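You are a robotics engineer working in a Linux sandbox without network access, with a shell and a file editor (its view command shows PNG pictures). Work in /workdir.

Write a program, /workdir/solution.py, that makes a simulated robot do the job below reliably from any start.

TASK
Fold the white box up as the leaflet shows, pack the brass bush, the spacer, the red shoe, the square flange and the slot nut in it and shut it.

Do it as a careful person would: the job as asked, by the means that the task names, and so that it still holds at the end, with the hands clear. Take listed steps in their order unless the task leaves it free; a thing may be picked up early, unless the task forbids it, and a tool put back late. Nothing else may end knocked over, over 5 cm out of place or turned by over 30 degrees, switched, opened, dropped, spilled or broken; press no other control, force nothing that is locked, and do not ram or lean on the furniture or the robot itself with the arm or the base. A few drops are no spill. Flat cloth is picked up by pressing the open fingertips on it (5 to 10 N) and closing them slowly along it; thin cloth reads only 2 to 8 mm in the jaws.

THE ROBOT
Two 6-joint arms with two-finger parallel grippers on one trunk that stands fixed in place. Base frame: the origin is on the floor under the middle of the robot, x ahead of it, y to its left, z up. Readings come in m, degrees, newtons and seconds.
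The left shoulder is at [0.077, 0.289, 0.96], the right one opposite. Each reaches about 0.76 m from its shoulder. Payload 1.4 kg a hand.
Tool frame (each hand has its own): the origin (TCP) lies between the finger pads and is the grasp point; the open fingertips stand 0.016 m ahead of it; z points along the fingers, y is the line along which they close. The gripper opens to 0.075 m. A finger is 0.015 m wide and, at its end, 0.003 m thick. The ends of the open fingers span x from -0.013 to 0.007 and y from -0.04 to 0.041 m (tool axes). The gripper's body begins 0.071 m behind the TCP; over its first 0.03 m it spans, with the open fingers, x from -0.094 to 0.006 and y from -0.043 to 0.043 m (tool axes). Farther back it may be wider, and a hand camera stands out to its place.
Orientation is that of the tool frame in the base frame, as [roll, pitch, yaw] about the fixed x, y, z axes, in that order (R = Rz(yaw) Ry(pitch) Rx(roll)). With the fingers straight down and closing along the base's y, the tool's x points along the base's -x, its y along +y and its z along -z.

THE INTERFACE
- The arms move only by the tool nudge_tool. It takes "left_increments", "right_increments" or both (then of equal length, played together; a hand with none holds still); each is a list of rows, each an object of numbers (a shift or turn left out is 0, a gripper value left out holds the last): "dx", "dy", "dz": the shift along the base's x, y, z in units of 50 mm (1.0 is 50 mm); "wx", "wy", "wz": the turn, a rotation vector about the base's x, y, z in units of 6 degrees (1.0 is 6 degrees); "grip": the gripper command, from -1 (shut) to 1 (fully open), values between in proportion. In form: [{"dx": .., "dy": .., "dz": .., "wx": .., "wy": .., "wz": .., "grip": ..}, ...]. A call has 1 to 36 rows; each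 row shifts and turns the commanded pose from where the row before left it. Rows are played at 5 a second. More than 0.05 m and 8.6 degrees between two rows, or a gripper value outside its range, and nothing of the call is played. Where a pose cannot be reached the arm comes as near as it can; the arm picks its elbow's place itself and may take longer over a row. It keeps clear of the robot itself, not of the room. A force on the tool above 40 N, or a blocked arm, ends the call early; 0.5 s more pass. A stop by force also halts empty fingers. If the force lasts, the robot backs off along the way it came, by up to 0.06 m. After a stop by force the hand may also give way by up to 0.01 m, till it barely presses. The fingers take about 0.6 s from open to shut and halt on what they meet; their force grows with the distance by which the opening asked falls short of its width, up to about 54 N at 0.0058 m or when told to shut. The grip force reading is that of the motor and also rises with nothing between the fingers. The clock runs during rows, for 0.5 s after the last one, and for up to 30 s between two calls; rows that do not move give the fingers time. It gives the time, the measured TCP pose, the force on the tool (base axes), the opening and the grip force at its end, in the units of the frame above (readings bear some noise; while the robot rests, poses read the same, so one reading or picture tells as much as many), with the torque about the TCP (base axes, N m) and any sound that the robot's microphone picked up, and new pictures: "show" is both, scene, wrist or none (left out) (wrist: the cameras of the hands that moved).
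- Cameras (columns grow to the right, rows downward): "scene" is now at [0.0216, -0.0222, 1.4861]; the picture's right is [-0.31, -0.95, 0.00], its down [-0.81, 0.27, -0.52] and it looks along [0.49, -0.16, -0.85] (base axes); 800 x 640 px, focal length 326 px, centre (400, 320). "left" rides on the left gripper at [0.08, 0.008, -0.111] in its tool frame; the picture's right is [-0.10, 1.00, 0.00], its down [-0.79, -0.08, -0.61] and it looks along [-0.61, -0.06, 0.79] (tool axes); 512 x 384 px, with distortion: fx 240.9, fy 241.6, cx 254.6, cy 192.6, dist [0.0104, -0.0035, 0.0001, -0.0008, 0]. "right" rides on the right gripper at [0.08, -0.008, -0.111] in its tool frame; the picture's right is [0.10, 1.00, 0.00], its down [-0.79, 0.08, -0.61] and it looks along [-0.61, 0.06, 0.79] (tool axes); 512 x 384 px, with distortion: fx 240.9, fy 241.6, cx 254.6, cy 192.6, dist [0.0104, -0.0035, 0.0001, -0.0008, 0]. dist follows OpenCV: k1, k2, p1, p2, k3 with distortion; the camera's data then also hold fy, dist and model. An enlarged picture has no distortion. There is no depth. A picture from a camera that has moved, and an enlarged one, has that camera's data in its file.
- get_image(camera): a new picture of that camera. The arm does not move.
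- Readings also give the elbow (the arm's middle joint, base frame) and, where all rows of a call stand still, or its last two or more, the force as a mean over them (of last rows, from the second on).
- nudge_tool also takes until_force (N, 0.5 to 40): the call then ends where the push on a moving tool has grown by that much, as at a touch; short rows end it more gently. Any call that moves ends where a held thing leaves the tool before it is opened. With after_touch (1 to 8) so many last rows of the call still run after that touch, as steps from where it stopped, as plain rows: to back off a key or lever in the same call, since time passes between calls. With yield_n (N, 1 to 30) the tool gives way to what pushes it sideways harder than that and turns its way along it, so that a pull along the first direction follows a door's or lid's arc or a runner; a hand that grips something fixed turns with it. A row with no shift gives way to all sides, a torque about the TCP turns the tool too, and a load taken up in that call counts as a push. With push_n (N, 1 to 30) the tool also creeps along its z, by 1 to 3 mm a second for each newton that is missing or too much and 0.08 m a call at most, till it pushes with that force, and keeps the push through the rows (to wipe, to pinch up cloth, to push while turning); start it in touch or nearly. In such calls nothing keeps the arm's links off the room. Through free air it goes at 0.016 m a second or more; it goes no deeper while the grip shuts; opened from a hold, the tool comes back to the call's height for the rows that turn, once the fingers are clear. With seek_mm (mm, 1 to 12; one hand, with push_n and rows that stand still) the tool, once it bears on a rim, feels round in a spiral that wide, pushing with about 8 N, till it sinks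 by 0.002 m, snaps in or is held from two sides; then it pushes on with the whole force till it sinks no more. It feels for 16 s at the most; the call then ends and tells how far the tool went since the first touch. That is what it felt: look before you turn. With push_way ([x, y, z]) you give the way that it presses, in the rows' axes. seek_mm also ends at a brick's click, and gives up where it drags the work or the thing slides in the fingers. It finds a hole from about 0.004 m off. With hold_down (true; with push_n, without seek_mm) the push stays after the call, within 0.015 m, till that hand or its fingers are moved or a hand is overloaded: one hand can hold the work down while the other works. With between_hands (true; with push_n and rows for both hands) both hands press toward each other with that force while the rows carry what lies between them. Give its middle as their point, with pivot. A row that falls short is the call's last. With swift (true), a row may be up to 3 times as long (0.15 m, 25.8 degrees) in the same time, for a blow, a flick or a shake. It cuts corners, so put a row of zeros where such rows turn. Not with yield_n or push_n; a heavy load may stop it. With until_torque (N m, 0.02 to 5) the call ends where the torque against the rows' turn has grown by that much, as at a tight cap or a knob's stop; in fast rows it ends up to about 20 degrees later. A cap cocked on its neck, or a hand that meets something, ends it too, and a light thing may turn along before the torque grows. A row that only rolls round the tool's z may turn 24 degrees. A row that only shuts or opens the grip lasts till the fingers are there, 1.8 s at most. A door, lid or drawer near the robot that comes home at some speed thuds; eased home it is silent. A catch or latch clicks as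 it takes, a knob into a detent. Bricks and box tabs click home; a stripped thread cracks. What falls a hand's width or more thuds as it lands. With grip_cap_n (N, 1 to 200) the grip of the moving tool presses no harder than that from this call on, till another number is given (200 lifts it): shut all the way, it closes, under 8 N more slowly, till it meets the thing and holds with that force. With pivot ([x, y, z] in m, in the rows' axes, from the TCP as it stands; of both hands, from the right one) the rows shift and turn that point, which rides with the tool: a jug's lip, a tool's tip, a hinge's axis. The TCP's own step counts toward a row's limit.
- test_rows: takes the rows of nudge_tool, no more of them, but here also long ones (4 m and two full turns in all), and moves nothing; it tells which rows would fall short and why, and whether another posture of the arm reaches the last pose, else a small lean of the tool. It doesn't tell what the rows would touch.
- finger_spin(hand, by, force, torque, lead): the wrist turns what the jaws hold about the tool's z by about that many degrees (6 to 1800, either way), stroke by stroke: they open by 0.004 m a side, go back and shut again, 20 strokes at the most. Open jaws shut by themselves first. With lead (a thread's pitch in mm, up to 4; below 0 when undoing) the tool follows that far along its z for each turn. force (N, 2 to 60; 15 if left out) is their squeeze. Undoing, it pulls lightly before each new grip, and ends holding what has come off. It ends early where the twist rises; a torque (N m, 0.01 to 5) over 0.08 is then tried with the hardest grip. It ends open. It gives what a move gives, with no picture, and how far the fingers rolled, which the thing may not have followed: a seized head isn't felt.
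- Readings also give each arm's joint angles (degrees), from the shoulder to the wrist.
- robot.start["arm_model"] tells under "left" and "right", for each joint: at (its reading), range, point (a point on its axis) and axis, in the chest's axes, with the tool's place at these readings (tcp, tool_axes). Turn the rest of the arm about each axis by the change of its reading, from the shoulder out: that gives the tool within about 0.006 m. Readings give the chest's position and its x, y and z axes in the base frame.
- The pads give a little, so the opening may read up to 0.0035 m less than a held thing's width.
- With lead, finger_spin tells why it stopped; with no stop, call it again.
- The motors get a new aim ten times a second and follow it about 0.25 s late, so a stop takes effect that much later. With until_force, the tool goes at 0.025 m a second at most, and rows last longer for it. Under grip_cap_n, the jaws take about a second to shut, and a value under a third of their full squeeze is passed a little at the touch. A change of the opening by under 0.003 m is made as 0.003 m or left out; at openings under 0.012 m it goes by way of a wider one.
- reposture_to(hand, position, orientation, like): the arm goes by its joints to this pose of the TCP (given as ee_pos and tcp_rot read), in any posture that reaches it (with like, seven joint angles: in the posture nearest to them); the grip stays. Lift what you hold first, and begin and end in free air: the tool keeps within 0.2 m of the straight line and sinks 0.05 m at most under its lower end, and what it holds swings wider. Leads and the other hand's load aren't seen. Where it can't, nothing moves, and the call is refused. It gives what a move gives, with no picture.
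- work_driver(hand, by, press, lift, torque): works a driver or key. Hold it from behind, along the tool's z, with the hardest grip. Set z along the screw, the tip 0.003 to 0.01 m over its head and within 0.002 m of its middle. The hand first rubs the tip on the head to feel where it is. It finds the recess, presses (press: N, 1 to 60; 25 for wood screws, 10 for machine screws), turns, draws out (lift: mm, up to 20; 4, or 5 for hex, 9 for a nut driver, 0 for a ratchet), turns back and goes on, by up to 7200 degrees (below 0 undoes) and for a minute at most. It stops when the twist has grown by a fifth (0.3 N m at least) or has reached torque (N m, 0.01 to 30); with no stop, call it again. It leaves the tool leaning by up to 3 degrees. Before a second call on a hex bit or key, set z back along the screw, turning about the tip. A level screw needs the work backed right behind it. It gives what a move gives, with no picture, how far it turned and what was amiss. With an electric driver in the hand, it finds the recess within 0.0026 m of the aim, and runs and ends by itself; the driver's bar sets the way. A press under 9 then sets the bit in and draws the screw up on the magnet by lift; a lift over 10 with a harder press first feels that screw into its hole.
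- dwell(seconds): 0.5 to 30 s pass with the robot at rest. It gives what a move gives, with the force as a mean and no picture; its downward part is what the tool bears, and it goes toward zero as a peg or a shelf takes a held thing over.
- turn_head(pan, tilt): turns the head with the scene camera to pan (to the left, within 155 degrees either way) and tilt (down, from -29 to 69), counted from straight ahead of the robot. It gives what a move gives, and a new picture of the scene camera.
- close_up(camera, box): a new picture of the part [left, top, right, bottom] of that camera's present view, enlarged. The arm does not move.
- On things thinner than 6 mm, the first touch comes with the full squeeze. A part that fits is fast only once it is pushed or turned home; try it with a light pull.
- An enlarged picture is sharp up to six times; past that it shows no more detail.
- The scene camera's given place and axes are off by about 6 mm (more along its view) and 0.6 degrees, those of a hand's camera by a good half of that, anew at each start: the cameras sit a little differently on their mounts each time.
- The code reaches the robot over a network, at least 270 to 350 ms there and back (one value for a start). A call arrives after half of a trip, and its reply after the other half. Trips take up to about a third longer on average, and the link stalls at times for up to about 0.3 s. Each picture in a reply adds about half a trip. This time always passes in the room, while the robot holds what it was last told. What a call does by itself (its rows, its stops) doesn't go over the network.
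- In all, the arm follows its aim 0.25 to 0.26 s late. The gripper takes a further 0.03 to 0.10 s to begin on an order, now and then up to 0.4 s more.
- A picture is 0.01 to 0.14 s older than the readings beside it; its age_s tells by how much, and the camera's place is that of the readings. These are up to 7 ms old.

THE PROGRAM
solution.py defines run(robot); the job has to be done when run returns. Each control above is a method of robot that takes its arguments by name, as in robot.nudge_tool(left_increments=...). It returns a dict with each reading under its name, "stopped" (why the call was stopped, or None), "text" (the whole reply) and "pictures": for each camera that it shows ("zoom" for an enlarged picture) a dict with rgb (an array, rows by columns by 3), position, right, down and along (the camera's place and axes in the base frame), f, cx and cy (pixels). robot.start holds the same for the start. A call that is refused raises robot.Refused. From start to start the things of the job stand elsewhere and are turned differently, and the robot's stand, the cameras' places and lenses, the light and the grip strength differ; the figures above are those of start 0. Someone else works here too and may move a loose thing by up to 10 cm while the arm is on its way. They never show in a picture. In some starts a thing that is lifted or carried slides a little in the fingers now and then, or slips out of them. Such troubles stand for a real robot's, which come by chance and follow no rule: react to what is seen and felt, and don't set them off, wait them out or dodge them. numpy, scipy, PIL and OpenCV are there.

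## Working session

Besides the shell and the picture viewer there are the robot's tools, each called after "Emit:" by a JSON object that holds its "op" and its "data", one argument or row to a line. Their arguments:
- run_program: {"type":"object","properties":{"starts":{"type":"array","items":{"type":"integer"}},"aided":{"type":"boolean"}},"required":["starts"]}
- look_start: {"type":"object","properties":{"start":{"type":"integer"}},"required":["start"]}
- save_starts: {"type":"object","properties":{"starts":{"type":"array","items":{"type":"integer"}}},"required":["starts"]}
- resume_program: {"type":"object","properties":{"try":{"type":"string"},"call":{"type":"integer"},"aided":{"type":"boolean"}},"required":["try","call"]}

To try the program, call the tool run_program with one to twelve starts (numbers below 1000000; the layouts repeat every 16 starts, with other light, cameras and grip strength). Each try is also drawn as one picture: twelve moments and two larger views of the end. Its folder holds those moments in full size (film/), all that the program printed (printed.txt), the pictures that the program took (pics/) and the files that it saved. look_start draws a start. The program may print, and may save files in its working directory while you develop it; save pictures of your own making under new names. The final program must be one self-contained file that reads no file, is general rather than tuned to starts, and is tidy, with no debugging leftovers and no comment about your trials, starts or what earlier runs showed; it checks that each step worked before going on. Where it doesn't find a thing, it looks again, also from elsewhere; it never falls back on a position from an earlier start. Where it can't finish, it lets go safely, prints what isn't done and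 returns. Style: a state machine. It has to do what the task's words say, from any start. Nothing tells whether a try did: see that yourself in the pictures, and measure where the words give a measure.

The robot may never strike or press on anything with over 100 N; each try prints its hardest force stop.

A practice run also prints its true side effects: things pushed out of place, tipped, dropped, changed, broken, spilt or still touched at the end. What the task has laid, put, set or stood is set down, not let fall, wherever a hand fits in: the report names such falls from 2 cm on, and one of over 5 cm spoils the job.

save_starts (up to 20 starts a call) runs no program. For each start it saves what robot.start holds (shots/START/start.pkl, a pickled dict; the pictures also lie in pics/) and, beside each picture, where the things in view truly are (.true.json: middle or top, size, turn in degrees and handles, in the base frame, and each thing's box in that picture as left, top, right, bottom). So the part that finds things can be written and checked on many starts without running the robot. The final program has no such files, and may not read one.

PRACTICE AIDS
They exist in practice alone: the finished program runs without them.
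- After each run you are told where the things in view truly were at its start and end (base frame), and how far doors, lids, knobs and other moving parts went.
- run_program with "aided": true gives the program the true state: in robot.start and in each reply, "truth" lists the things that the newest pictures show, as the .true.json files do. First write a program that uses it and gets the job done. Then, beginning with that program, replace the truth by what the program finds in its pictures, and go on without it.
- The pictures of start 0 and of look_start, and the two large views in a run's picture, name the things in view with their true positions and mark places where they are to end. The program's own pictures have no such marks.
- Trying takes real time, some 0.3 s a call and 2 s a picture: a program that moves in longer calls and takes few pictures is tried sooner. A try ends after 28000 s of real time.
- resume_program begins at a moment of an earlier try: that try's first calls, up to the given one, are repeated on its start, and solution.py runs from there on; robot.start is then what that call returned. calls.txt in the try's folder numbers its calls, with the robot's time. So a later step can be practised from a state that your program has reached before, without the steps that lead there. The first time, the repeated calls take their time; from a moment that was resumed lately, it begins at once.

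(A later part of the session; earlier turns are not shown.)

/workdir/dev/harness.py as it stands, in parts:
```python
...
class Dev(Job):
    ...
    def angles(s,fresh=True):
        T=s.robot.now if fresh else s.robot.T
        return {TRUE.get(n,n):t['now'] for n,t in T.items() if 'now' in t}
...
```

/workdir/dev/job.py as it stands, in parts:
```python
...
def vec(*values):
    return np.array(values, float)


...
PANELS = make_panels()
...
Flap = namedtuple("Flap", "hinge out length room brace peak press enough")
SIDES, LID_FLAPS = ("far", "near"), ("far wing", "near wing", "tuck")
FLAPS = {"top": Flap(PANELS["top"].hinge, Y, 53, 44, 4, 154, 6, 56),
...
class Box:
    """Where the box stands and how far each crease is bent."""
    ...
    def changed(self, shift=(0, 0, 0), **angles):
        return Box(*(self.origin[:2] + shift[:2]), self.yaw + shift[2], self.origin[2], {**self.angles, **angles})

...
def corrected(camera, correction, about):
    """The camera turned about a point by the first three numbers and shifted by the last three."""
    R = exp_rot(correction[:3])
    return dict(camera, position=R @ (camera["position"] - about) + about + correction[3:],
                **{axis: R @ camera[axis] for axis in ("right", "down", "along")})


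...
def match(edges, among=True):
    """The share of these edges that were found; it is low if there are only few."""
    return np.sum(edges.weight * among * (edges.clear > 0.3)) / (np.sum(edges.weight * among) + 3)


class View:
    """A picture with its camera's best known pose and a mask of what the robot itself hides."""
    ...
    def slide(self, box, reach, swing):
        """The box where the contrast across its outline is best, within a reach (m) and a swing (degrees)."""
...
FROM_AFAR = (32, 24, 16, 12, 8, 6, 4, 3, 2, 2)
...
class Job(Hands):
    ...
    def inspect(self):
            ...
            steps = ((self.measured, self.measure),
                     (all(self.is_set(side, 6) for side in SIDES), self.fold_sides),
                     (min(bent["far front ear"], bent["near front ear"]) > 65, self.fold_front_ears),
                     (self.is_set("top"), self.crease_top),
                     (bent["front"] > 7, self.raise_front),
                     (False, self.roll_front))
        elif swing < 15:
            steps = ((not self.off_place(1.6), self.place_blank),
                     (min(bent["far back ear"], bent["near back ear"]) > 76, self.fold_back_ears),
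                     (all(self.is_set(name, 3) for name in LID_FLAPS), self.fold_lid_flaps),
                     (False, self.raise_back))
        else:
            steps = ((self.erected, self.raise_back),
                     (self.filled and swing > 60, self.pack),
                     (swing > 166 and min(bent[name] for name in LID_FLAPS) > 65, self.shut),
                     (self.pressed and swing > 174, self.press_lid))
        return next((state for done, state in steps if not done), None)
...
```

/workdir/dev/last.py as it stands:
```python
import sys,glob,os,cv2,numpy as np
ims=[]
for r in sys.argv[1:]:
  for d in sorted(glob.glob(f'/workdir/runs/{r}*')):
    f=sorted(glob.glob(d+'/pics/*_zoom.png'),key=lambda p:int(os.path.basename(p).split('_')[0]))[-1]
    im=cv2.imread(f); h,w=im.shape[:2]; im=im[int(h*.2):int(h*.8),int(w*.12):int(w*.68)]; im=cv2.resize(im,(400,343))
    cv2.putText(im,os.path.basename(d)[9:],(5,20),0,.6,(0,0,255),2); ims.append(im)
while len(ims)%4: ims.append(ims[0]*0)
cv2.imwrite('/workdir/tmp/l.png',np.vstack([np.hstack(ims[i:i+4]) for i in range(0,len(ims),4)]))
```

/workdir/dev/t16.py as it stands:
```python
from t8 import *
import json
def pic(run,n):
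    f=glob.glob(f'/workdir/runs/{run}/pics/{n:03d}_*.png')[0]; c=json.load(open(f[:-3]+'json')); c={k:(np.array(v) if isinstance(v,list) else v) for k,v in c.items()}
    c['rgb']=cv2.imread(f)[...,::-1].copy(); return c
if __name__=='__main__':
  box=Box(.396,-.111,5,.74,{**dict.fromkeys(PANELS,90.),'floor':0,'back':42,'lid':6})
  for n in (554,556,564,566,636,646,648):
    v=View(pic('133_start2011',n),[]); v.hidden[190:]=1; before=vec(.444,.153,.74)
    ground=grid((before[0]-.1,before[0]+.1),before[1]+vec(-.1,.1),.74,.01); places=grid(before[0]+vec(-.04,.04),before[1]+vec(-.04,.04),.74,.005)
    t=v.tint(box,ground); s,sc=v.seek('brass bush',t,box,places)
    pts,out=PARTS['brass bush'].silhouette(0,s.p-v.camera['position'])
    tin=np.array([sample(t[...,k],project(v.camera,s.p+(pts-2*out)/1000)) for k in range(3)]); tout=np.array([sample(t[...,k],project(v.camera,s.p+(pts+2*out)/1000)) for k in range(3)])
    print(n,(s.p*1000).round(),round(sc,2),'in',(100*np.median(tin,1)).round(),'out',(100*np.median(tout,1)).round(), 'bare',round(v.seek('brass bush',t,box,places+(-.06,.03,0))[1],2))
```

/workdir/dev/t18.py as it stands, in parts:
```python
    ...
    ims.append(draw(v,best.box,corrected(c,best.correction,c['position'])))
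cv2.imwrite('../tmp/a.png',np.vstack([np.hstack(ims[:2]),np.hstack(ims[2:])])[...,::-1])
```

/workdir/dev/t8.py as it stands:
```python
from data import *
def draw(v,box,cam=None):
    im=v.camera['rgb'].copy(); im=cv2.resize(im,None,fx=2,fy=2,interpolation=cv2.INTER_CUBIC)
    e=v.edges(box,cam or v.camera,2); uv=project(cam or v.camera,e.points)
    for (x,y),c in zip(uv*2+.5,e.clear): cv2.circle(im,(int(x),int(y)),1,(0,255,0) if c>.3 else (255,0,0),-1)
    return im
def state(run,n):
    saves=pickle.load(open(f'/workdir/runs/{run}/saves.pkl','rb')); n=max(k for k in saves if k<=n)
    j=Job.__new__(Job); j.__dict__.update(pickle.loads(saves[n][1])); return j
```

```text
truly, parts that move: white box right side turns from 90 (shut) to 0 (open) degrees: 0 at the start, 0 to 161.6 on the way, 89.5 at the end; white box right front ear turns from 90 (shut) to 0 (open) degrees: -0 at the start, -78.9 to 154.5 on the way, 89.6 at the end; white box right back ear turns from 90 (shut) to 0 (open) degrees: 0 at the start, -78.9 to 160.7 on the way, 89.4 at the end; white box front wall turns from 90 (shut) to 0 (open) degrees: -0 at the start, -0.2 to 90.6 on the way, 89.5 at the end; white box back wall turns from 90 (shut) to 0 (open) degrees: -0 at the start, -0.9 to 90.5 on the way, 87.2 at the end; white box wall top turns from 90 (shut) to 0 (open) degrees: -0 at the start, -0 to 132.8 on the way, 91.8 at the end; white box lid flap turns from 90 (shut) to 0 (open) degrees: 0 at the start, 0 to 110.4 on the way, 84.8 at the end; white box right lid wing turns from 90 (shut) to 0 (open) degrees: 0 at the start, 0 to 172 on the way, 97.3 at the end

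start 2110: the program ran to its end; ended at 1527 s after 600 calls; force stops 0; side effects: none; picture: runs/136_start2110/film.png
truly, at the start (base frame, m): white box middle [0.452, -0.234, 0.741], turned 167.0 degrees; brass bush middle [0.555, 0.065, 0.75], turned -147.0 degrees; white box inside top [0.451, -0.236, 0.743], turned 167.0 degrees; spacer middle [0.446, 0.051, 0.748], turned -85.0 degrees; red shoe middle [0.395, 0.125, 0.749], turned -137.0 degrees; square flange middle [0.354, 0.043, 0.748], turned -68.0 degrees; slot nut middle [0.561, 0.145, 0.75], turned 155.0 degrees; white box right side middle [0.343, -0.209, 0.741], turned to 0.0 degrees (shut 90.0, open 0.0); white box right front ear middle [0.368, -0.105, 0.741], turned to -0.0 degrees (shut 90.0, open 0.0); white box front wall middle [0.476, -0.131, 0.741], turned to -0.0 degrees (shut 90.0, open 0.0); white box right back ear middle [0.32, -0.312, 0.741], turned to 0.0 degrees (shut 90.0, open 0.0); spring collet middle [0.459, 0.304, 0.762], turned 0.0 degrees; white box wall top middle [0.482, -0.104, 0.741], turned to -0.0 degrees (shut 90.0, open 0.0); white box inner wall middle [0.488, -0.077, 0.741], turned to 0.0 degrees (shut 90.0, open 0.0); white box back wall middle [0.428, -0.338, 0.741], turned to -0.0 degrees (shut 90.0, open 0.0); black collet nut middle [0.339, 0.359, 0.752], turned 0.0 degrees
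truly, at the end (base frame, m): white box middle [0.429, -0.104, 0.741], turned 179.0 degrees; brass bush middle [0.385, -0.133, 0.753], turned -133.0 degrees; white box inside top [0.429, -0.106, 0.743], turned 179.0 degrees; spacer middle [0.474, -0.136, 0.751], turned -11.0 degrees; red shoe middle [0.394, -0.07, 0.752], turned 179.0 degrees; square flange middle [0.469, -0.075, 0.751], turned -92.0 degrees; slot nut middle [0.427, -0.136, 0.753], turned 178.0 degrees; black collet nut middle [0.339, 0.529, 0.752], turned 0.0 degrees; black collet nut middle [0.339, 0.444, 0.752], turned 0.0 degrees; black collet nut middle [0.339, 0.359, 0.752], turned 0.0 degrees; spring collet middle [0.459, 0.414, 0.762], turned 0.0 degrees; spring collet middle [0.459, 0.359, 0.762], turned 0.0 degrees; collet stand middle [0.459, 0.359, 0.748], turned -90.0 degrees; spring collet middle [0.459, 0.304, 0.762], turned 0.0 degrees; yellow marker ring middle [0.339, 0.749, 0.747], turned 0.0 degrees; countersink middle [0.559, 0.414, 0.788], turned 0.0 degrees
truly, parts that move: white box right side turns from 90 (shut) to 0 (open) degrees: 0 at the start, 0 to 161 on the way, 89.1 at the end; white box right front ear turns from 90 (shut) to 0 (open) degrees: -0 at the start, -78.2 to 153.4 on the way, 89.6 at the end; white box front wall turns from 90 (shut) to 0 (open) degrees: -0 at the start, -0.1 to 90.6 on the way, 89.5 at the end; white box right back ear turns from 90 (shut) to 0 (open) degrees: 0 at the start, -78.2 to 161.6 on the way, 89.4 at the end; white box wall top turns from 90 (shut) to 0 (open) degrees: -0 at the start, -0 to 131.6 on the way, 91.9 at the end; white box inner wall turns from 90 (shut) to 0 (open) degrees: 0 at the start, -0.1 to 106.3 on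 the way, 88.6 at the end; white box back wall turns from 90 (shut) to 0 (open) degrees: -0 at the start, -0.6 to 90.5 on the way, 87.2 at the end; white box right lid wing turns from 90 (shut) to 0 (open) degrees: 0 at the start, 0 to 172 on the way, 94.9 at the end

start 2111: the program ran to its end; ended at 1680 s after 657 calls; force stops 0; side effects: none; picture: runs/136_start2111/film.png
truly, at the start (base frame, m): white box middle [0.472, -0.233, 0.741], turned 158.0 degrees; brass bush middle [0.558, 0.155, 0.75], turned -80.0 degrees; white box inside top [0.471, -0.235, 0.743], turned 158.0 degrees; spacer middle [0.603, 0.045, 0.748], turned -55.0 degrees; red shoe middle [0.283, -0.074, 0.749], turned -85.0 degrees; square flange middle [0.473, 0.001, 0.748], turned -108.0 degrees; slot nut middle [0.484, 0.086, 0.75], turned 11.0 degrees; black collet nut middle [0.339, 0.479, 0.752], turned 0.0 degrees; black collet nut middle [0.339, 0.394, 0.752], turned 0.0 degrees; black collet nut middle [0.339, 0.309, 0.752], turned 0.0 degrees; spring collet middle [0.459, 0.364, 0.762], turned 0.0 degrees; white box right side middle [0.369, -0.192, 0.741], turned to 0.0 degrees (shut 90.0, open 0.0); white box right front ear middle [0.41, -0.092, 0.741], turned to -0.0 degrees (shut 90.0, open 0.0); spring collet middle [0.459, 0.309, 0.762], turned 0.0 degrees; white box right back ear middle [0.329, -0.29, 0.741], turned to 0.0 degrees (shut 90.0, open 0.0); collet stand middle [0.459, 0.309, 0.748], turned -90.0 degrees
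truly, at the end (base frame, m): white box middle [0.427, -0.093, 0.741], turned 179.0 degrees; brass bush middle [0.382, -0.124, 0.753], turned -102.0 degrees; white box inside top [0.427, -0.095, 0.743], turned 179.0 degrees; spacer middle [0.474, -0.126, 0.751], turned -42.0 degrees; red shoe middle [0.393, -0.061, 0.752], turned -2.0 degrees; square flange middle [0.469, -0.064, 0.751], turned -92.0 degrees; slot nut middle [0.426, -0.126, 0.753], turned -2.0 degrees; black collet nut middle [0.339, 0.479, 0.752], turned 0.0 degrees; black collet nut middle [0.339, 0.394, 0.752], turned 0.0 degrees; black collet nut middle [0.339, 0.309, 0.752], turned 0.0 degrees; yellow marker ring middle [0.339, 0.699, 0.747], turned 0.0 degrees; spring collet middle [0.459, 0.364, 0.762], turned 0.0 degrees; spring collet middle [0.459, 0.309, 0.762], turned 0.0 degrees; collet stand middle [0.459, 0.309, 0.748], turned -90.0 degrees; countersink middle [0.559, 0.364, 0.788], turned 0.0 degrees; spring collet middle [0.459, 0.254, 0.762], turned 0.0 degrees
truly, parts that move: white box right side turns from 90 (shut) to 0 (open) degrees: 0 at the start, 0 to 161.3 on the way, 89.5 at the end; white box right front ear turns from 90 (shut) to 0 (open) degrees: -0 at the start, -78.8 to 151.6 on the way, 89.6 at the end; white box right back ear turns from 90 (shut) to 0 (open) degrees: 0 at the start, -78.8 to 160.7 on the way, 89.4 at the end; white box front wall turns from 90 (shut) to 0 (open) degrees: 0 at the start, -0.2 to 90.5 on the way, 89.4 at the end; white box back wall turns from 90 (shut) to 0 (open) degrees: -0 at the start, -0.4 to 90.5 on the way, 87.4 at the end; white box lid flap turns from 90 (shut) to 0 (open) degrees: -0 at the start, -0 to 110.6 on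 the way, 85.8 at the end; white box right lid wing turns from 90 (shut) to 0 (open) degrees: 0 at the start, 0 to 172 on the way, 95.8 at the end; white box lid turns from 90 (shut) to 0 (open) degrees: 0 at the start, -0.3 to 93.4 on the way, 93.4 at the end
make_room: the square flange is no longer in its place
crease_top: the inner wall has not come up

start 2112: the program ran to its end; ended at 1499 s after 572 calls; force stops 0; side effects: none; picture: runs/136_start2112/film.png
truly, at the start (base frame, m): white box middle [0.467, -0.279, 0.741], turned 169.0 degrees; brass bush middle [0.462, -0.057, 0.75], turned -96.0 degrees; white box inside top [0.466, -0.281, 0.743], turned 169.0 degrees; spacer middle [0.469, 0.146, 0.748], turned -168.0 degrees; red shoe middle [0.529, -0.047, 0.749], turned -159.0 degrees; square flange middle [0.462, 0.038, 0.748], turned -134.0 degrees; slot nut middle [0.66, 0.035, 0.75], turned -171.0 degrees; white box right side middle [0.357, -0.258, 0.741], turned to -0.0 degrees (shut 90.0, open 0.0); black collet nut middle [0.439, 0.429, 0.752], turned 0.0 degrees; white box right back ear middle [0.338, -0.362, 0.741], turned to 0.0 degrees (shut 90.0, open 0.0); white box back wall middle [0.447, -0.384, 0.741], turned to -0.0 degrees (shut 90.0, open 0.0); black collet nut middle [0.439, 0.344, 0.752], turned 0.0 degrees; white box right front ear middle [0.378, -0.153, 0.741], turned to -0.0 degrees (shut 90.0, open 0.0); white box front wall middle [0.486, -0.175, 0.741], turned to -0.0 degrees (shut 90.0, open 0.0); white box right lid wing middle [0.328, -0.467, 0.741], turned to 0.0 degrees (shut 90.0, open 0.0); yellow marker ring middle [0.439, 0.649, 0.747], turned 0.0 degrees
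truly, at the end (base frame, m): white box middle [0.447, -0.125, 0.741], turned 180.0 degrees; brass bush middle [0.403, -0.156, 0.753], turned -80.0 degrees; white box inside top [0.447, -0.126, 0.743], turned 180.0 degrees; spacer middle [0.5, -0.159, 0.751], turned -169.0 degrees; red shoe middle [0.413, -0.094, 0.752], turned -180.0 degrees; square flange middle [0.492, -0.096, 0.751], turned 90.0 degrees; slot nut middle [0.45, -0.159, 0.753], turned 179.0 degrees; black collet nut middle [0.439, 0.429, 0.752], turned 0.0 degrees; yellow marker ring middle [0.439, 0.649, 0.747], turned 0.0 degrees; black collet nut middle [0.439, 0.344, 0.752], turned 0.0 degrees; red marker ring middle [0.439, 0.739, 0.747], turned 0.0 degrees; white box right back ear middle [0.388, -0.202, 0.766], turned to 89.4 degrees (shut 90.0, open 0.0); black collet nut middle [0.439, 0.259, 0.752], turned 0.0 degrees; white box back wall middle [0.447, -0.207, 0.766], turned to 87.5 degrees (shut 90.0, open 0.0); spring collet middle [0.559, 0.314, 0.762], turned 0.0 degrees
truly, parts that move: white box right side turns from 90 (shut) to 0 (open) degrees: -0 at the start, -0 to 161.5 on the way, 90.2 at the end; white box right back ear turns from 90 (shut) to 0 (open) degrees: 0 at the start, -78.8 to 162.3 on the way, 89.4 at the end; white box back wall turns from 90 (shut) to 0 (open) degrees: -0 at the start, -0.6 to 90.5 on the way, 87.5 at the end; white box right front ear turns from 90 (shut) to 0 (open) degrees: -0 at the start, -78.8 to 151.8 on the way, 89.6 at the end; white box front wall turns from 90 (shut) to 0 (open) degrees: -0 at the start, -0.1 to 90.6 on the way, 89.5 at the end; white box right lid wing turns from 90 (shut) to 0 (open) degrees: 0 at the start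, 0 to 172 on the way, 98.1 at the end; white box wall top turns from 90 (shut) to 0 (open) degrees: -0 at the start, -0 to 139.1 on the way, 91.7 at the end; white box lid turns from 90 (shut) to 0 (open) degrees: -0 at the start, -0.4 to 93.4 on the way, 93.4 at the end

start 2113: the program ran to its end; ended at 1641 s after 636 calls; force stops 0; side effects: none; picture: runs/136_start2113/film.png
truly, at the start (base frame, m): white box middle [0.419, -0.306, 0.741], turned 168.0 degrees; brass bush middle [0.586, -0.112, 0.75], turned -172.0 degrees; white box inside top [0.419, -0.308, 0.743], turned 168.0 degrees; spacer middle [0.608, 0.077, 0.748], turned -112.0 degrees; red shoe middle [0.462, 0.112, 0.749], turned -104.0 degrees; square flange middle [0.448, -0.062, 0.748], turned -89.0 degrees; slot nut middle [0.492, 0.02, 0.75], turned 65.0 degrees; black collet nut middle [0.339, 0.429, 0.752], turned 0.0 degrees; black collet nut middle [0.339, 0.344, 0.752], turned 0.0 degrees; spring collet middle [0.459, 0.314, 0.762], turned 0.0 degrees; yellow marker ring middle [0.339, 0.649, 0.747], turned 0.0 degrees; white box right side middle [0.31, -0.283, 0.741], turned to 0.0 degrees (shut 90.0, open 0.0); black collet nut middle [0.339, 0.259, 0.752], turned 0.0 degrees; countersink middle [0.559, 0.314, 0.788], turned 0.0 degrees; white box right front ear middle [0.333, -0.178, 0.741], turned to -0.0 degrees (shut 90.0, open 0.0); spring collet middle [0.459, 0.259, 0.762], turned 0.0 degrees
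truly, at the end (base frame, m): white box middle [0.424, -0.117, 0.741], turned 179.0 degrees; brass bush middle [0.379, -0.147, 0.753], turned -7.0 degrees; white box inside top [0.424, -0.119, 0.743], turned 179.0 degrees; spacer middle [0.47, -0.151, 0.751], turned -80.0 degrees; red shoe middle [0.386, -0.09, 0.752], turned -90.0 degrees; square flange middle [0.466, -0.086, 0.751], turned 179.0 degrees; slot nut middle [0.424, -0.151, 0.753], turned -2.0 degrees; black collet nut middle [0.339, 0.429, 0.752], turned 0.0 degrees; yellow marker ring middle [0.339, 0.649, 0.747], turned 0.0 degrees; black collet nut middle [0.339, 0.344, 0.752], turned 0.0 degrees; red marker ring middle [0.339, 0.739, 0.747], turned 0.0 degrees; black collet nut middle [0.339, 0.259, 0.752], turned 0.0 degrees; spring collet middle [0.459, 0.314, 0.762], turned 0.0 degrees; bare collet chuck middle [0.459, 0.769, 0.789], turned -86.0 degrees; spring collet middle [0.459, 0.259, 0.762], turned 0.0 degrees; white box right back ear middle [0.364, -0.195, 0.766], turned to 89.4 degrees (shut 90.0, open 0.0)
truly, parts that move: white box right side turns from 90 (shut) to 0 (open) degrees: 0 at the start, 0 to 161.2 on the way, 90 at the end; white box right front ear turns from 90 (shut) to 0 (open) degrees: -0 at the start, -78.7 to 152 on the way, 89.6 at the end; white box front wall turns from 90 (shut) to 0 (open) degrees: -0 at the start, -0.2 to 90.6 on the way, 89.4 at the end; white box wall top turns from 90 (shut) to 0 (open) degrees: -0 at the start, -0 to 143.4 on the way, 92.5 at the end; white box right back ear turns from 90 (shut) to 0 (open) degrees: 0 at the start, -78.7 to 162.6 on the way, 89.4 at the end; white box inner wall turns from 90 (shut) to 0 (open)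 degrees: 0 at the start, -0.2 to 110.1 on the way, 86.7 at the end; white box right lid wing turns from 90 (shut) to 0 (open) degrees: 0 at the start, 0 to 172 on the way, 96.6 at the end; white box lid turns from 90 (shut) to 0 (open) degrees: 0 at the start, -0.3 to 93.5 on the way, 93.5 at the end
pack: what the jaws held has slipped out

start 2114: the program ran to its end; ended at 1680 s after 659 calls; force stops 0; side effects: none; picture: runs/136_start2114/film.png
truly, at the start (base frame, m): white box middle [0.48, -0.227, 0.741], turned 163.0 degrees; brass bush middle [0.42, 0.001, 0.75], turned -83.0 degrees; spacer middle [0.606, 0.035, 0.748], turned -110.0 degrees; red shoe middle [0.412, 0.094, 0.749], turned -44.0 degrees; square flange middle [0.504, 0.055, 0.748], turned -112.0 degrees; slot nut middle [0.493, 0.175, 0.75], turned 100.0 degrees; white box right side middle [0.374, -0.194, 0.741], turned to -0.0 degrees (shut 90.0, open 0.0); white box right front ear middle [0.406, -0.091, 0.741], turned to -0.0 degrees (shut 90.0, open 0.0); white box right back ear middle [0.343, -0.295, 0.741], turned to 0.0 degrees (shut 90.0, open 0.0); black collet nut middle [0.439, 0.479, 0.752], turned 0.0 degrees; white box front wall middle [0.512, -0.126, 0.741], turned to -0.0 degrees (shut 90.0, open 0.0); black collet nut middle [0.439, 0.394, 0.752], turned 0.0 degrees; white box wall top middle [0.52, -0.099, 0.741], turned to -0.0 degrees (shut 90.0, open 0.0); white box inner wall middle [0.529, -0.073, 0.741], turned to -0.0 degrees (shut 90.0, open 0.0); black collet nut middle [0.439, 0.309, 0.752], turned 0.0 degrees; white box back wall middle [0.449, -0.329, 0.741], turned to -0.0 degrees (shut 90.0, open 0.0)
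truly, at the end (base frame, m): white box middle [0.44, -0.1, 0.741], turned -178.0 degrees; brass bush middle [0.401, -0.131, 0.753], turned -27.0 degrees; white box inside top [0.44, -0.102, 0.743], turned -178.0 degrees; spacer middle [0.482, -0.127, 0.751], turned -85.0 degrees; red shoe middle [0.403, -0.068, 0.752], turned 2.0 degrees; square flange middle [0.481, -0.068, 0.751], turned -89.0 degrees; slot nut middle [0.44, -0.131, 0.753], turned -178.0 degrees; black collet nut middle [0.439, 0.479, 0.752], turned 0.0 degrees; black collet nut middle [0.439, 0.394, 0.752], turned 0.0 degrees; black collet nut middle [0.439, 0.309, 0.752], turned 0.0 degrees; yellow marker ring middle [0.439, 0.699, 0.747], turned 0.0 degrees; white box right back ear middle [0.384, -0.18, 0.766], turned to 89.4 degrees (shut 90.0, open 0.0); spring collet middle [0.559, 0.364, 0.762], turned 0.0 degrees; white box back wall middle [0.443, -0.183, 0.766], turned to 87.5 degrees (shut 90.0, open 0.0); spring collet middle [0.559, 0.309, 0.762], turned 0.0 degrees
truly, parts that move: white box right side turns from 90 (shut) to 0 (open) degrees: -0 at the start, -0 to 161.6 on the way, 90.2 at the end; white box right front ear turns from 90 (shut) to 0 (open) degrees: -0 at the start, -78.9 to 153.8 on the way, 89.6 at the end; white box right back ear turns from 90 (shut) to 0 (open) degrees: 0 at the start, -78.8 to 160.5 on the way, 89.4 at the end; white box front wall turns from 90 (shut) to 0 (open) degrees: -0 at the start, -0.1 to 90.5 on the way, 89.5 at the end; white box wall top turns from 90 (shut) to 0 (open) degrees: -0 at the start, -0 to 134.8 on the way, 92.3 at the end; white box inner wall turns from 90 (shut) to 0 (open) degrees: -0 at the start, -0 to 110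 on the way, 88.2 at the end; white box back wall turns from 90 (shut) to 0 (open) degrees: -0 at the start, -0.3 to 90.5 on the way, 87.5 at the end; white box right lid wing turns from 90 (shut) to 0 (open) degrees: 0 at the start, 0 to 172 on the way, 97.7 at the end
fold_sides: the right arm cannot reach far enough

start 2115: the program ran to its end; ended at 1473 s after 579 calls; force stops 0; side effects: none; picture: runs/136_start2115/film.png
truly, at the start (base frame, m): white box middle [0.422, -0.192, 0.741], turned 167.0 degrees; brass bush middle [0.39, 0.074, 0.75], turned 48.0 degrees; white box inside top [0.421, -0.194, 0.743], turned 167.0 degrees; spacer middle [0.535, 0.168, 0.748], turned 74.0 degrees; red shoe middle [0.613, 0.077, 0.749], turned -42.0 degrees; square flange middle [0.483, 0.081, 0.748], turned -87.0 degrees; slot nut middle [0.67, 0.15, 0.75], turned 127.0 degrees; white box right side middle [0.314, -0.167, 0.741], turned to -0.0 degrees (shut 90.0, open 0.0); white box right front ear middle [0.338, -0.062, 0.741], turned to -0.0 degrees (shut 90.0, open 0.0); white box front wall middle [0.446, -0.089, 0.741], turned to -0.0 degrees (shut 90.0, open 0.0); white box wall top middle [0.452, -0.062, 0.741], turned to -0.0 degrees (shut 90.0, open 0.0); white box right back ear middle [0.29, -0.27, 0.741], turned to 0.0 degrees (shut 90.0, open 0.0); white box back wall middle [0.398, -0.296, 0.741], turned to -0.0 degrees (shut 90.0, open 0.0); white box inner wall middle [0.459, -0.035, 0.741], turned to -0.0 degrees (shut 90.0, open 0.0); white box left side middle [0.53, -0.218, 0.741], turned to 0.0 degrees (shut 90.0, open 0.0); white box left front ear middle [0.554, -0.113, 0.741], turned to -0.0 degrees (shut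 90.0, open 0.0)
truly, at the end (base frame, m): white box middle [0.42, -0.093, 0.741], turned -179.0 degrees; brass bush middle [0.377, -0.126, 0.753], turned 123.0 degrees; white box inside top [0.42, -0.094, 0.743], turned -179.0 degrees; spacer middle [0.463, -0.123, 0.751], turned 79.0 degrees; red shoe middle [0.383, -0.063, 0.752], turned 1.0 degrees; square flange middle [0.458, -0.063, 0.751], turned 1.0 degrees; slot nut middle [0.422, -0.127, 0.753], turned 179.0 degrees; black collet nut middle [0.389, 0.494, 0.752], turned 0.0 degrees; black collet nut middle [0.389, 0.579, 0.752], turned 0.0 degrees; black collet nut middle [0.389, 0.409, 0.752], turned 0.0 degrees; spring collet middle [0.509, 0.464, 0.762], turned 0.0 degrees; spring collet middle [0.509, 0.409, 0.762], turned 0.0 degrees; collet stand middle [0.509, 0.409, 0.748], turned -90.0 degrees; spring collet middle [0.509, 0.354, 0.762], turned 0.0 degrees; yellow marker ring middle [0.389, 0.799, 0.747], turned 0.0 degrees; countersink middle [0.609, 0.464, 0.788], turned 0.0 degrees
truly, parts that move: white box right side turns from 90 (shut) to 0 (open) degrees: -0 at the start, -0 to 161 on the way, 89.5 at the end; white box right front ear turns from 90 (shut) to 0 (open) degrees: -0 at the start, -78 to 153.8 on the way, 89.6 at the end; white box front wall turns from 90 (shut) to 0 (open) degrees: -0 at the start, -0.2 to 90.5 on the way, 89.4 at the end; white box wall top turns from 90 (shut) to 0 (open) degrees: -0 at the start, -0 to 138 on the way, 92.6 at the end; white box right back ear turns from 90 (shut) to 0 (open) degrees: 0 at the start, -77.9 to 160.3 on the way, 89.4 at the end; white box back wall turns from 90 (shut) to 0 (open) degrees: -0 at the start, -0.3 to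 90.5 on the way, 87.4 at the end; white box inner wall turns from 90 (shut) to 0 (open) degrees: -0 at the start, -1.4 to 110.1 on the way, 86.7 at the end; white box left side turns from 90 (shut) to 0 (open) degrees: 0 at the start, 0 to 160.6 on the way, 90.1 at the end

start 2119: the program ran to its end; ended at 1535 s after 557 calls; force stops 0; side effects: none; picture: runs/136_start2119/film.png
truly, at the start (base frame, m): white box middle [0.342, -0.155, 0.741], turned -166.0 degrees; brass bush middle [0.438, 0.231, 0.75], turned -85.0 degrees; white box inside top [0.343, -0.157, 0.743], turned -166.0 degrees; spacer middle [0.276, 0.083, 0.748], turned -139.0 degrees; red shoe middle [0.55, 0.161, 0.749], turned -103.0 degrees; square flange middle [0.328, 0.235, 0.748], turned -97.0 degrees; slot nut middle [0.357, 0.159, 0.75], turned -176.0 degrees; white box right front ear middle [0.209, -0.077, 0.741], turned to -0.0 degrees (shut 90.0, open 0.0); white box front wall middle [0.317, -0.052, 0.741], turned to -0.0 degrees (shut 90.0, open 0.0); spring collet middle [0.409, 0.404, 0.762], turned 0.0 degrees; white box wall top middle [0.311, -0.025, 0.741], turned to -0.0 degrees (shut 90.0, open 0.0); white box right side middle [0.234, -0.181, 0.741], turned to 0.0 degrees (shut 90.0, open 0.0); white box inner wall middle [0.304, 0.002, 0.741], turned to 0.0 degrees (shut 90.0, open 0.0); twist drill middle [0.509, 0.404, 0.802], turned 0.0 degrees; black collet nut middle [0.289, 0.459, 0.752], turned 0.0 degrees; spring collet middle [0.409, 0.459, 0.762], turned 0.0 degrees
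truly, at the end (base frame, m): white box middle [0.37, -0.114, 0.741], turned 180.0 degrees; brass bush middle [0.324, -0.145, 0.753], turned -75.0 degrees; white box inside top [0.37, -0.116, 0.743], turned 180.0 degrees; spacer middle [0.409, -0.145, 0.751], turned -53.0 degrees; red shoe middle [0.334, -0.082, 0.752], turned -1.0 degrees; square flange middle [0.411, -0.085, 0.751], turned -90.0 degrees; slot nut middle [0.364, -0.147, 0.753], turned 180.0 degrees; black collet nut middle [0.289, 0.459, 0.752], turned 0.0 degrees; black collet nut middle [0.289, 0.544, 0.752], turned 0.0 degrees; spring collet middle [0.409, 0.514, 0.762], turned 0.0 degrees; black collet nut middle [0.289, 0.629, 0.752], turned 0.0 degrees; spring collet middle [0.409, 0.459, 0.762], turned 0.0 degrees; spring collet middle [0.409, 0.404, 0.762], turned 0.0 degrees; collet stand middle [0.409, 0.459, 0.748], turned -90.0 degrees; countersink middle [0.509, 0.514, 0.788], turned 0.0 degrees; edge finder middle [0.509, 0.459, 0.801], turned 0.0 degrees
truly, parts that move: white box right front ear turns from 90 (shut) to 0 (open) degrees: -0 at the start, -78.8 to 151.6 on the way, 89.6 at the end; white box front wall turns from 90 (shut) to 0 (open) degrees: -0 at the start, -0.1 to 90.6 on the way, 89.5 at the end; white box wall top turns from 90 (shut) to 0 (open) degrees: -0 at the start, -0 to 133.3 on the way, 90 at the end; white box right side turns from 90 (shut) to 0 (open) degrees: 0 at the start, 0 to 161.6 on the way, 90.1 at the end; white box inner wall turns from 90 (shut) to 0 (open) degrees: 0 at the start, -0.6 to 110.6 on the way, 90.4 at the end; white box right lid wing turns from 90 (shut) to 0 (open) degrees: 0 at the start, 0 to 172 on the way, 96.3 at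 the end; white box lid flap turns from 90 (shut) to 0 (open) degrees: 0 at the start, 0 to 115.8 on the way, 84.4 at the end; white box back wall turns from 90 (shut) to 0 (open) degrees: -0 at the start, -0.9 to 90.5 on the way, 87.4 at the end

start 2121: the program ran to its end; ended at 1580 s after 610 calls; force stops 1, the hardest at 40 N; side effects: none; picture: runs/136_start2121/film.png
truly, at the start (base frame, m): white box middle [0.522, -0.107, 0.741], turned 155.0 degrees; brass bush middle [0.666, 0.275, 0.75], turned 76.0 degrees; white box inside top [0.521, -0.109, 0.743], turned 155.0 degrees; spacer middle [0.654, 0.152, 0.748], turned 122.0 degrees; red shoe middle [0.502, 0.118, 0.749], turned 6.0 degrees; square flange middle [0.41, 0.153, 0.748], turned -100.0 degrees; slot nut middle [0.411, 0.051, 0.75], turned 98.0 degrees; white box right back ear middle [0.377, -0.157, 0.741], turned to 0.0 degrees (shut 90.0, open 0.0); white box right side middle [0.421, -0.061, 0.741], turned to 0.0 degrees (shut 90.0, open 0.0); white box right lid wing middle [0.343, -0.257, 0.741], turned to 0.0 degrees (shut 90.0, open 0.0); white box right front ear middle [0.466, 0.037, 0.741], turned to -0.0 degrees (shut 90.0, open 0.0); white box back wall middle [0.478, -0.204, 0.741], turned to -0.0 degrees (shut 90.0, open 0.0); white box lid middle [0.436, -0.296, 0.741], turned to 0.0 degrees (shut 90.0, open 0.0); black collet nut middle [0.439, 0.409, 0.752], turned 0.0 degrees; white box front wall middle [0.566, -0.01, 0.741], turned to -0.0 degrees (shut 90.0, open 0.0); white box wall top middle [0.578, 0.015, 0.741], turned to -0.0 degrees (shut 90.0, open 0.0)
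truly, at the end (base frame, m): white box middle [0.448, -0.088, 0.741], turned -179.0 degrees; brass bush middle [0.41, -0.119, 0.753], turned 29.0 degrees; white box inside top [0.448, -0.09, 0.743], turned -179.0 degrees; spacer middle [0.497, -0.119, 0.751], turned 124.0 degrees; red shoe middle [0.412, -0.061, 0.752], turned 90.0 degrees; square flange middle [0.486, -0.057, 0.751], turned 0.0 degrees; slot nut middle [0.453, -0.12, 0.753], turned -179.0 degrees; black collet nut middle [0.439, 0.494, 0.752], turned 0.0 degrees; black collet nut middle [0.439, 0.579, 0.752], turned 0.0 degrees; black collet nut middle [0.439, 0.409, 0.752], turned 0.0 degrees; spring collet middle [0.559, 0.464, 0.762], turned 0.0 degrees; spring collet middle [0.559, 0.409, 0.762], turned 0.0 degrees; collet stand middle [0.559, 0.409, 0.748], turned -90.0 degrees; spring collet middle [0.559, 0.354, 0.762], turned 0.0 degrees; white box right back ear middle [0.39, -0.167, 0.766], turned to 89.5 degrees (shut 90.0, open 0.0); yellow marker ring middle [0.439, 0.799, 0.747], turned 0.0 degrees
truly, parts that move: white box right back ear turns from 90 (shut) to 0 (open) degrees: 0 at the start, -78.8 to 162.6 on the way, 89.5 at the end; white box right side turns from 90 (shut) to 0 (open) degrees: 0 at the start, 0 to 161.6 on the way, 90.2 at the end; white box right lid wing turns from 90 (shut) to 0 (open) degrees: 0 at the start, 0 to 172 on the way, 97.5 at the end; white box right front ear turns from 90 (shut) to 0 (open) degrees: -0 at the start, -78.9 to 154.4 on the way, 89.6 at the end; white box back wall turns from 90 (shut) to 0 (open) degrees: -0 at the start, -0.6 to 90.5 on the way, 87.3 at the end; white box lid turns from 90 (shut) to 0 (open) degrees: 0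 at the start, -0.3 to 94.3 on the way, 94.3 at the end; white box front wall turns from 90 (shut) to 0 (open) degrees: -0 at the start, -0.2 to 90.6 on the way, 89.5 at the end; white box wall top turns from 90 (shut) to 0 (open) degrees: -0 at the start, -0 to 138.3 on the way, 92.4 at the end
fold_lid_flaps: a move was stopped (stopped in row 8 (right hand): the force on the tool passed its limit at 40 N (the readings are from after the stop); the commanded pose is now the measured one)

start 2122: the program ran to its end; ended at 1491 s after 582 calls; force stops 0; side effects: none; picture: runs/136_start2122/film.png
truly, at the start (base frame, m): white box middle [0.499, -0.251, 0.741], turned -149.0 degrees; brass bush middle [0.387, 0.101, 0.75], turned 76.0 degrees; white box inside top [0.5, -0.253, 0.743], turned -149.0 degrees; spacer middle [0.647, 0.194, 0.748], turned 85.0 degrees; red shoe middle [0.64, 0.026, 0.749], turned -14.0 degrees; square flange middle [0.403, 0.031, 0.748], turned -95.0 degrees; slot nut middle [0.57, 0.181, 0.75], turned -174.0 degrees; black collet nut middle [0.439, 0.529, 0.752], turned 0.0 degrees; black collet nut middle [0.439, 0.444, 0.752], turned 0.0 degrees; black collet nut middle [0.439, 0.359, 0.752], turned 0.0 degrees; white box right front ear middle [0.349, -0.216, 0.741], turned to -0.0 degrees (shut 90.0, open 0.0); white box inner wall middle [0.416, -0.112, 0.741], turned to 0.0 degrees (shut 90.0, open 0.0); white box wall top middle [0.43, -0.136, 0.741], turned to -0.0 degrees (shut 90.0, open 0.0); white box front wall middle [0.445, -0.16, 0.741], turned to -0.0 degrees (shut 90.0, open 0.0); spring collet middle [0.559, 0.414, 0.762], turned 0.0 degrees; yellow marker ring middle [0.439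, 0.749, 0.747], turned 0.0 degrees
truly, at the end (base frame, m): white box middle [0.442, -0.1, 0.741], turned -179.0 degrees; brass bush middle [0.399, -0.132, 0.753], turned 125.0 degrees; white box inside top [0.442, -0.101, 0.743], turned -179.0 degrees; spacer middle [0.486, -0.13, 0.751], turned 84.0 degrees; red shoe middle [0.404, -0.07, 0.752], turned 1.0 degrees; square flange middle [0.48, -0.07, 0.751], turned 1.0 degrees; slot nut middle [0.44, -0.131, 0.753], turned -179.0 degrees; black collet nut middle [0.439, 0.529, 0.752], turned 0.0 degrees; black collet nut middle [0.439, 0.444, 0.752], turned 0.0 degrees; black collet nut middle [0.439, 0.359, 0.752], turned 0.0 degrees; spring collet middle [0.559, 0.414, 0.762], turned 0.0 degrees; yellow marker ring middle [0.439, 0.749, 0.747], turned 0.0 degrees; spring collet middle [0.559, 0.359, 0.762], turned 0.0 degrees; collet stand middle [0.559, 0.359, 0.748], turned -90.0 degrees; white box right back ear middle [0.385, -0.179, 0.766], turned to 89.4 degrees (shut 90.0, open 0.0); spring collet middle [0.559, 0.304, 0.762], turned 0.0 degrees
truly, parts that move: white box right front ear turns from 90 (shut) to 0 (open) degrees: -0 at the start, -77.8 to 153.4 on the way, 89.6 at the end; white box inner wall turns from 90 (shut) to 0 (open) degrees: 0 at the start, 0 to 109.6 on the way, 89.5 at the end; white box wall top turns from 90 (shut) to 0 (open) degrees: -0 at the start, -0 to 139.3 on the way, 90.8 at the end; white box front wall turns from 90 (shut) to 0 (open) degrees: -0 at the start, -0.1 to 90.5 on the way, 89.5 at the end; white box right side turns from 90 (shut) to 0 (open) degrees: 0 at the start, 0 to 160.9 on the way, 89.7 at the end; white box left front ear turns from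 90 (shut) to 0 (open) degrees: -0 at the start, -72.4 to 153.3 on the way, 89.6 at the end; white box right back ear turns from 90 (shut) to 0 (open) degrees: 0 at the start, -77.7 to 159.5 on the way, 89.4 at the end; white box right lid wing turns from 90 (shut) to 0 (open) degrees: 0 at the start, 0 to 172 on the way, 94.6 at the end
```

```bash
cd /workdir; python3 dev/last.py 136; ls runs/136_start2108/pics | grep png | tail -85 | tr '\n' ' '
```

```text
479_right.png 488_right.png 498_right.png 500_zoom.png 502_right.png 510_right.png 517_right.png 524_right.png 532_right.png 534_zoom.png 537_left.png 541_right.png 547_zoom.png 559_zoom.png 560_zoom.png 561_zoom.png 562_zoom.png 563_zoom.png 564_zoom.png 565_zoom.png 566_zoom.png 567_zoom.png 568_zoom.png 569_zoom.png 570_zoom.png 571_zoom.png 572_zoom.png 573_zoom.png 574_zoom.png 575_zoom.png 576_zoom.png 578_zoom.png 579_zoom.png 580_zoom.png 581_zoom.png 582_zoom.png 583_zoom.png 584_zoom.png 585_zoom.png 586_zoom.png 587_zoom.png 588_zoom.png 589_zoom.png 590_zoom.png 591_zoom.png 592_zoom.png 593_zoom.png 594_zoom.png 595_zoom.png 596_zoom.png 597_zoom.png 599_zoom.png 600_zoom.png 601_zoom.png 602_zoom.png 603_zoom.png 604_zoom.png 605_zoom.png 606_zoom.png 607_zoom.png 608_zoom.png 609_zoom.png 610_zoom.png 611_zoom.png 612_zoom.png 613_zoom.png 614_zoom.png 615_zoom.png 616_zoom.png 617_zoom.png 618_zoom.png 619_zoom.png 620_zoom.png 621_zoom.png 622_zoom.png 623_zoom.png 624_zoom.png 625_zoom.png 626_zoom.png 627_zoom.png 628_zoom.png 629_zoom.png 630_zoom.png 632_zoom.png 633_zoom.png 
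```

View /workdir/tmp/l.png

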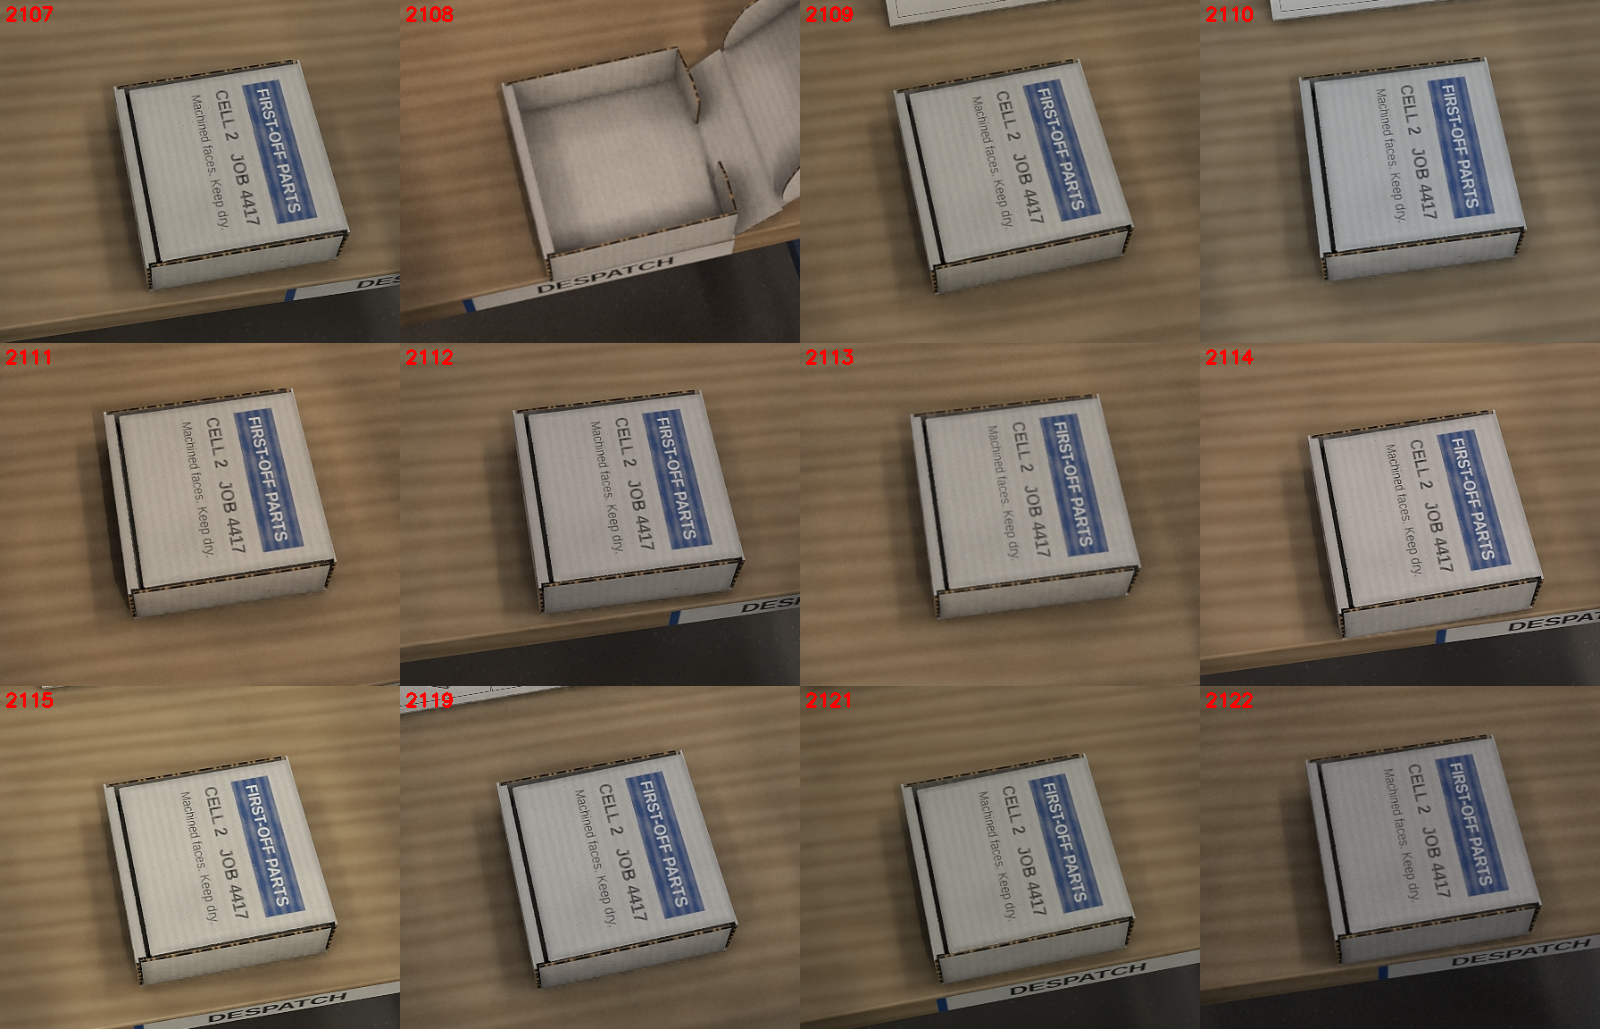

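```bash
cd /workdir/dev; cat > t23.py <<'E'
from t16 import *
run='136_start2108'
ang={**dict.fromkeys(PANELS,90.),'floor':0,'back':39,'lid':0,'tuck':60,'far wing':95,'near wing':96,'far back ear':86,'near back ear':86}
box=Box(.434,-.107,1,.74,ang); ims=[]
for n in (547,559,562,633):
    v=View(pic(run,n),[])
    b=box.changed(back=18) if n==547 else box
    fit=v.fit(v.slide(b,.03,8),box.origin,vec(12,12,40,12,12,20)/1000,5,reaches=FROM_AFAR[2:]); print(n,round(match(fit.edges),2),fit.correction*1000,{k:round(a) for k,a in fit.box.angles.items()})
    ims.append(cv2.resize(draw(v,fit.box,corrected(v.camera,fit.correction,box.origin)),(1024,820)))
cv2.imwrite('../tmp/a.png',np.vstack([np.hstack(ims[:2]),np.hstack(ims[2:])])[...,::-1])
E
python3 t23.py
```

```text
547 0.72 [  5.9  -6.8 -38.7  -2.7   0.1   6.6] {'floor': 0, 'front': 86, 'top': 96, 'inner': 97, 'back': 18, 'lid': -8, 'tuck': 60, 'far': 86, 'far front ear': 92, 'far back ear': 84, 'far wing': 96, 'near': 91, 'near front ear': 90, 'near back ear': 85, 'near wing': 97}
559 0.85 [ 6.2 -8.3 38.6 -2.8  1.9  3.2] {'floor': 0, 'front': 89, 'top': 94, 'inner': 94, 'back': 43, 'lid': -5, 'tuck': 60, 'far': 87, 'far front ear': 84, 'far back ear': 86, 'far wing': 96, 'near': 90, 'near front ear': 80, 'near back ear': 87, 'near wing': 97}
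562 0.85 [ 5.9 -8.7 38.6 -2.7  1.8  3. ] {'floor': 0, 'front': 89, 'top': 94, 'inner': 94, 'back': 43, 'lid': -5, 'tuck': 60, 'far': 87, 'far front ear': 84, 'far back ear': 86, 'far wing': 96, 'near': 90, 'near front ear': 80, 'near back ear': 87, 'near wing': 96}
633 0.87 [ 6.  -9.  38.6 -2.8  1.8  3.1] {'floor': 0, 'front': 89, 'top': 94, 'inner': 94, 'back': 43, 'lid': -4, 'tuck': 60, 'far': 87, 'far front ear': 84, 'far back ear': 86, 'far wing': 97, 'near': 90, 'near front ear': 80, 'near back ear': 87, 'near wing': 96}
```

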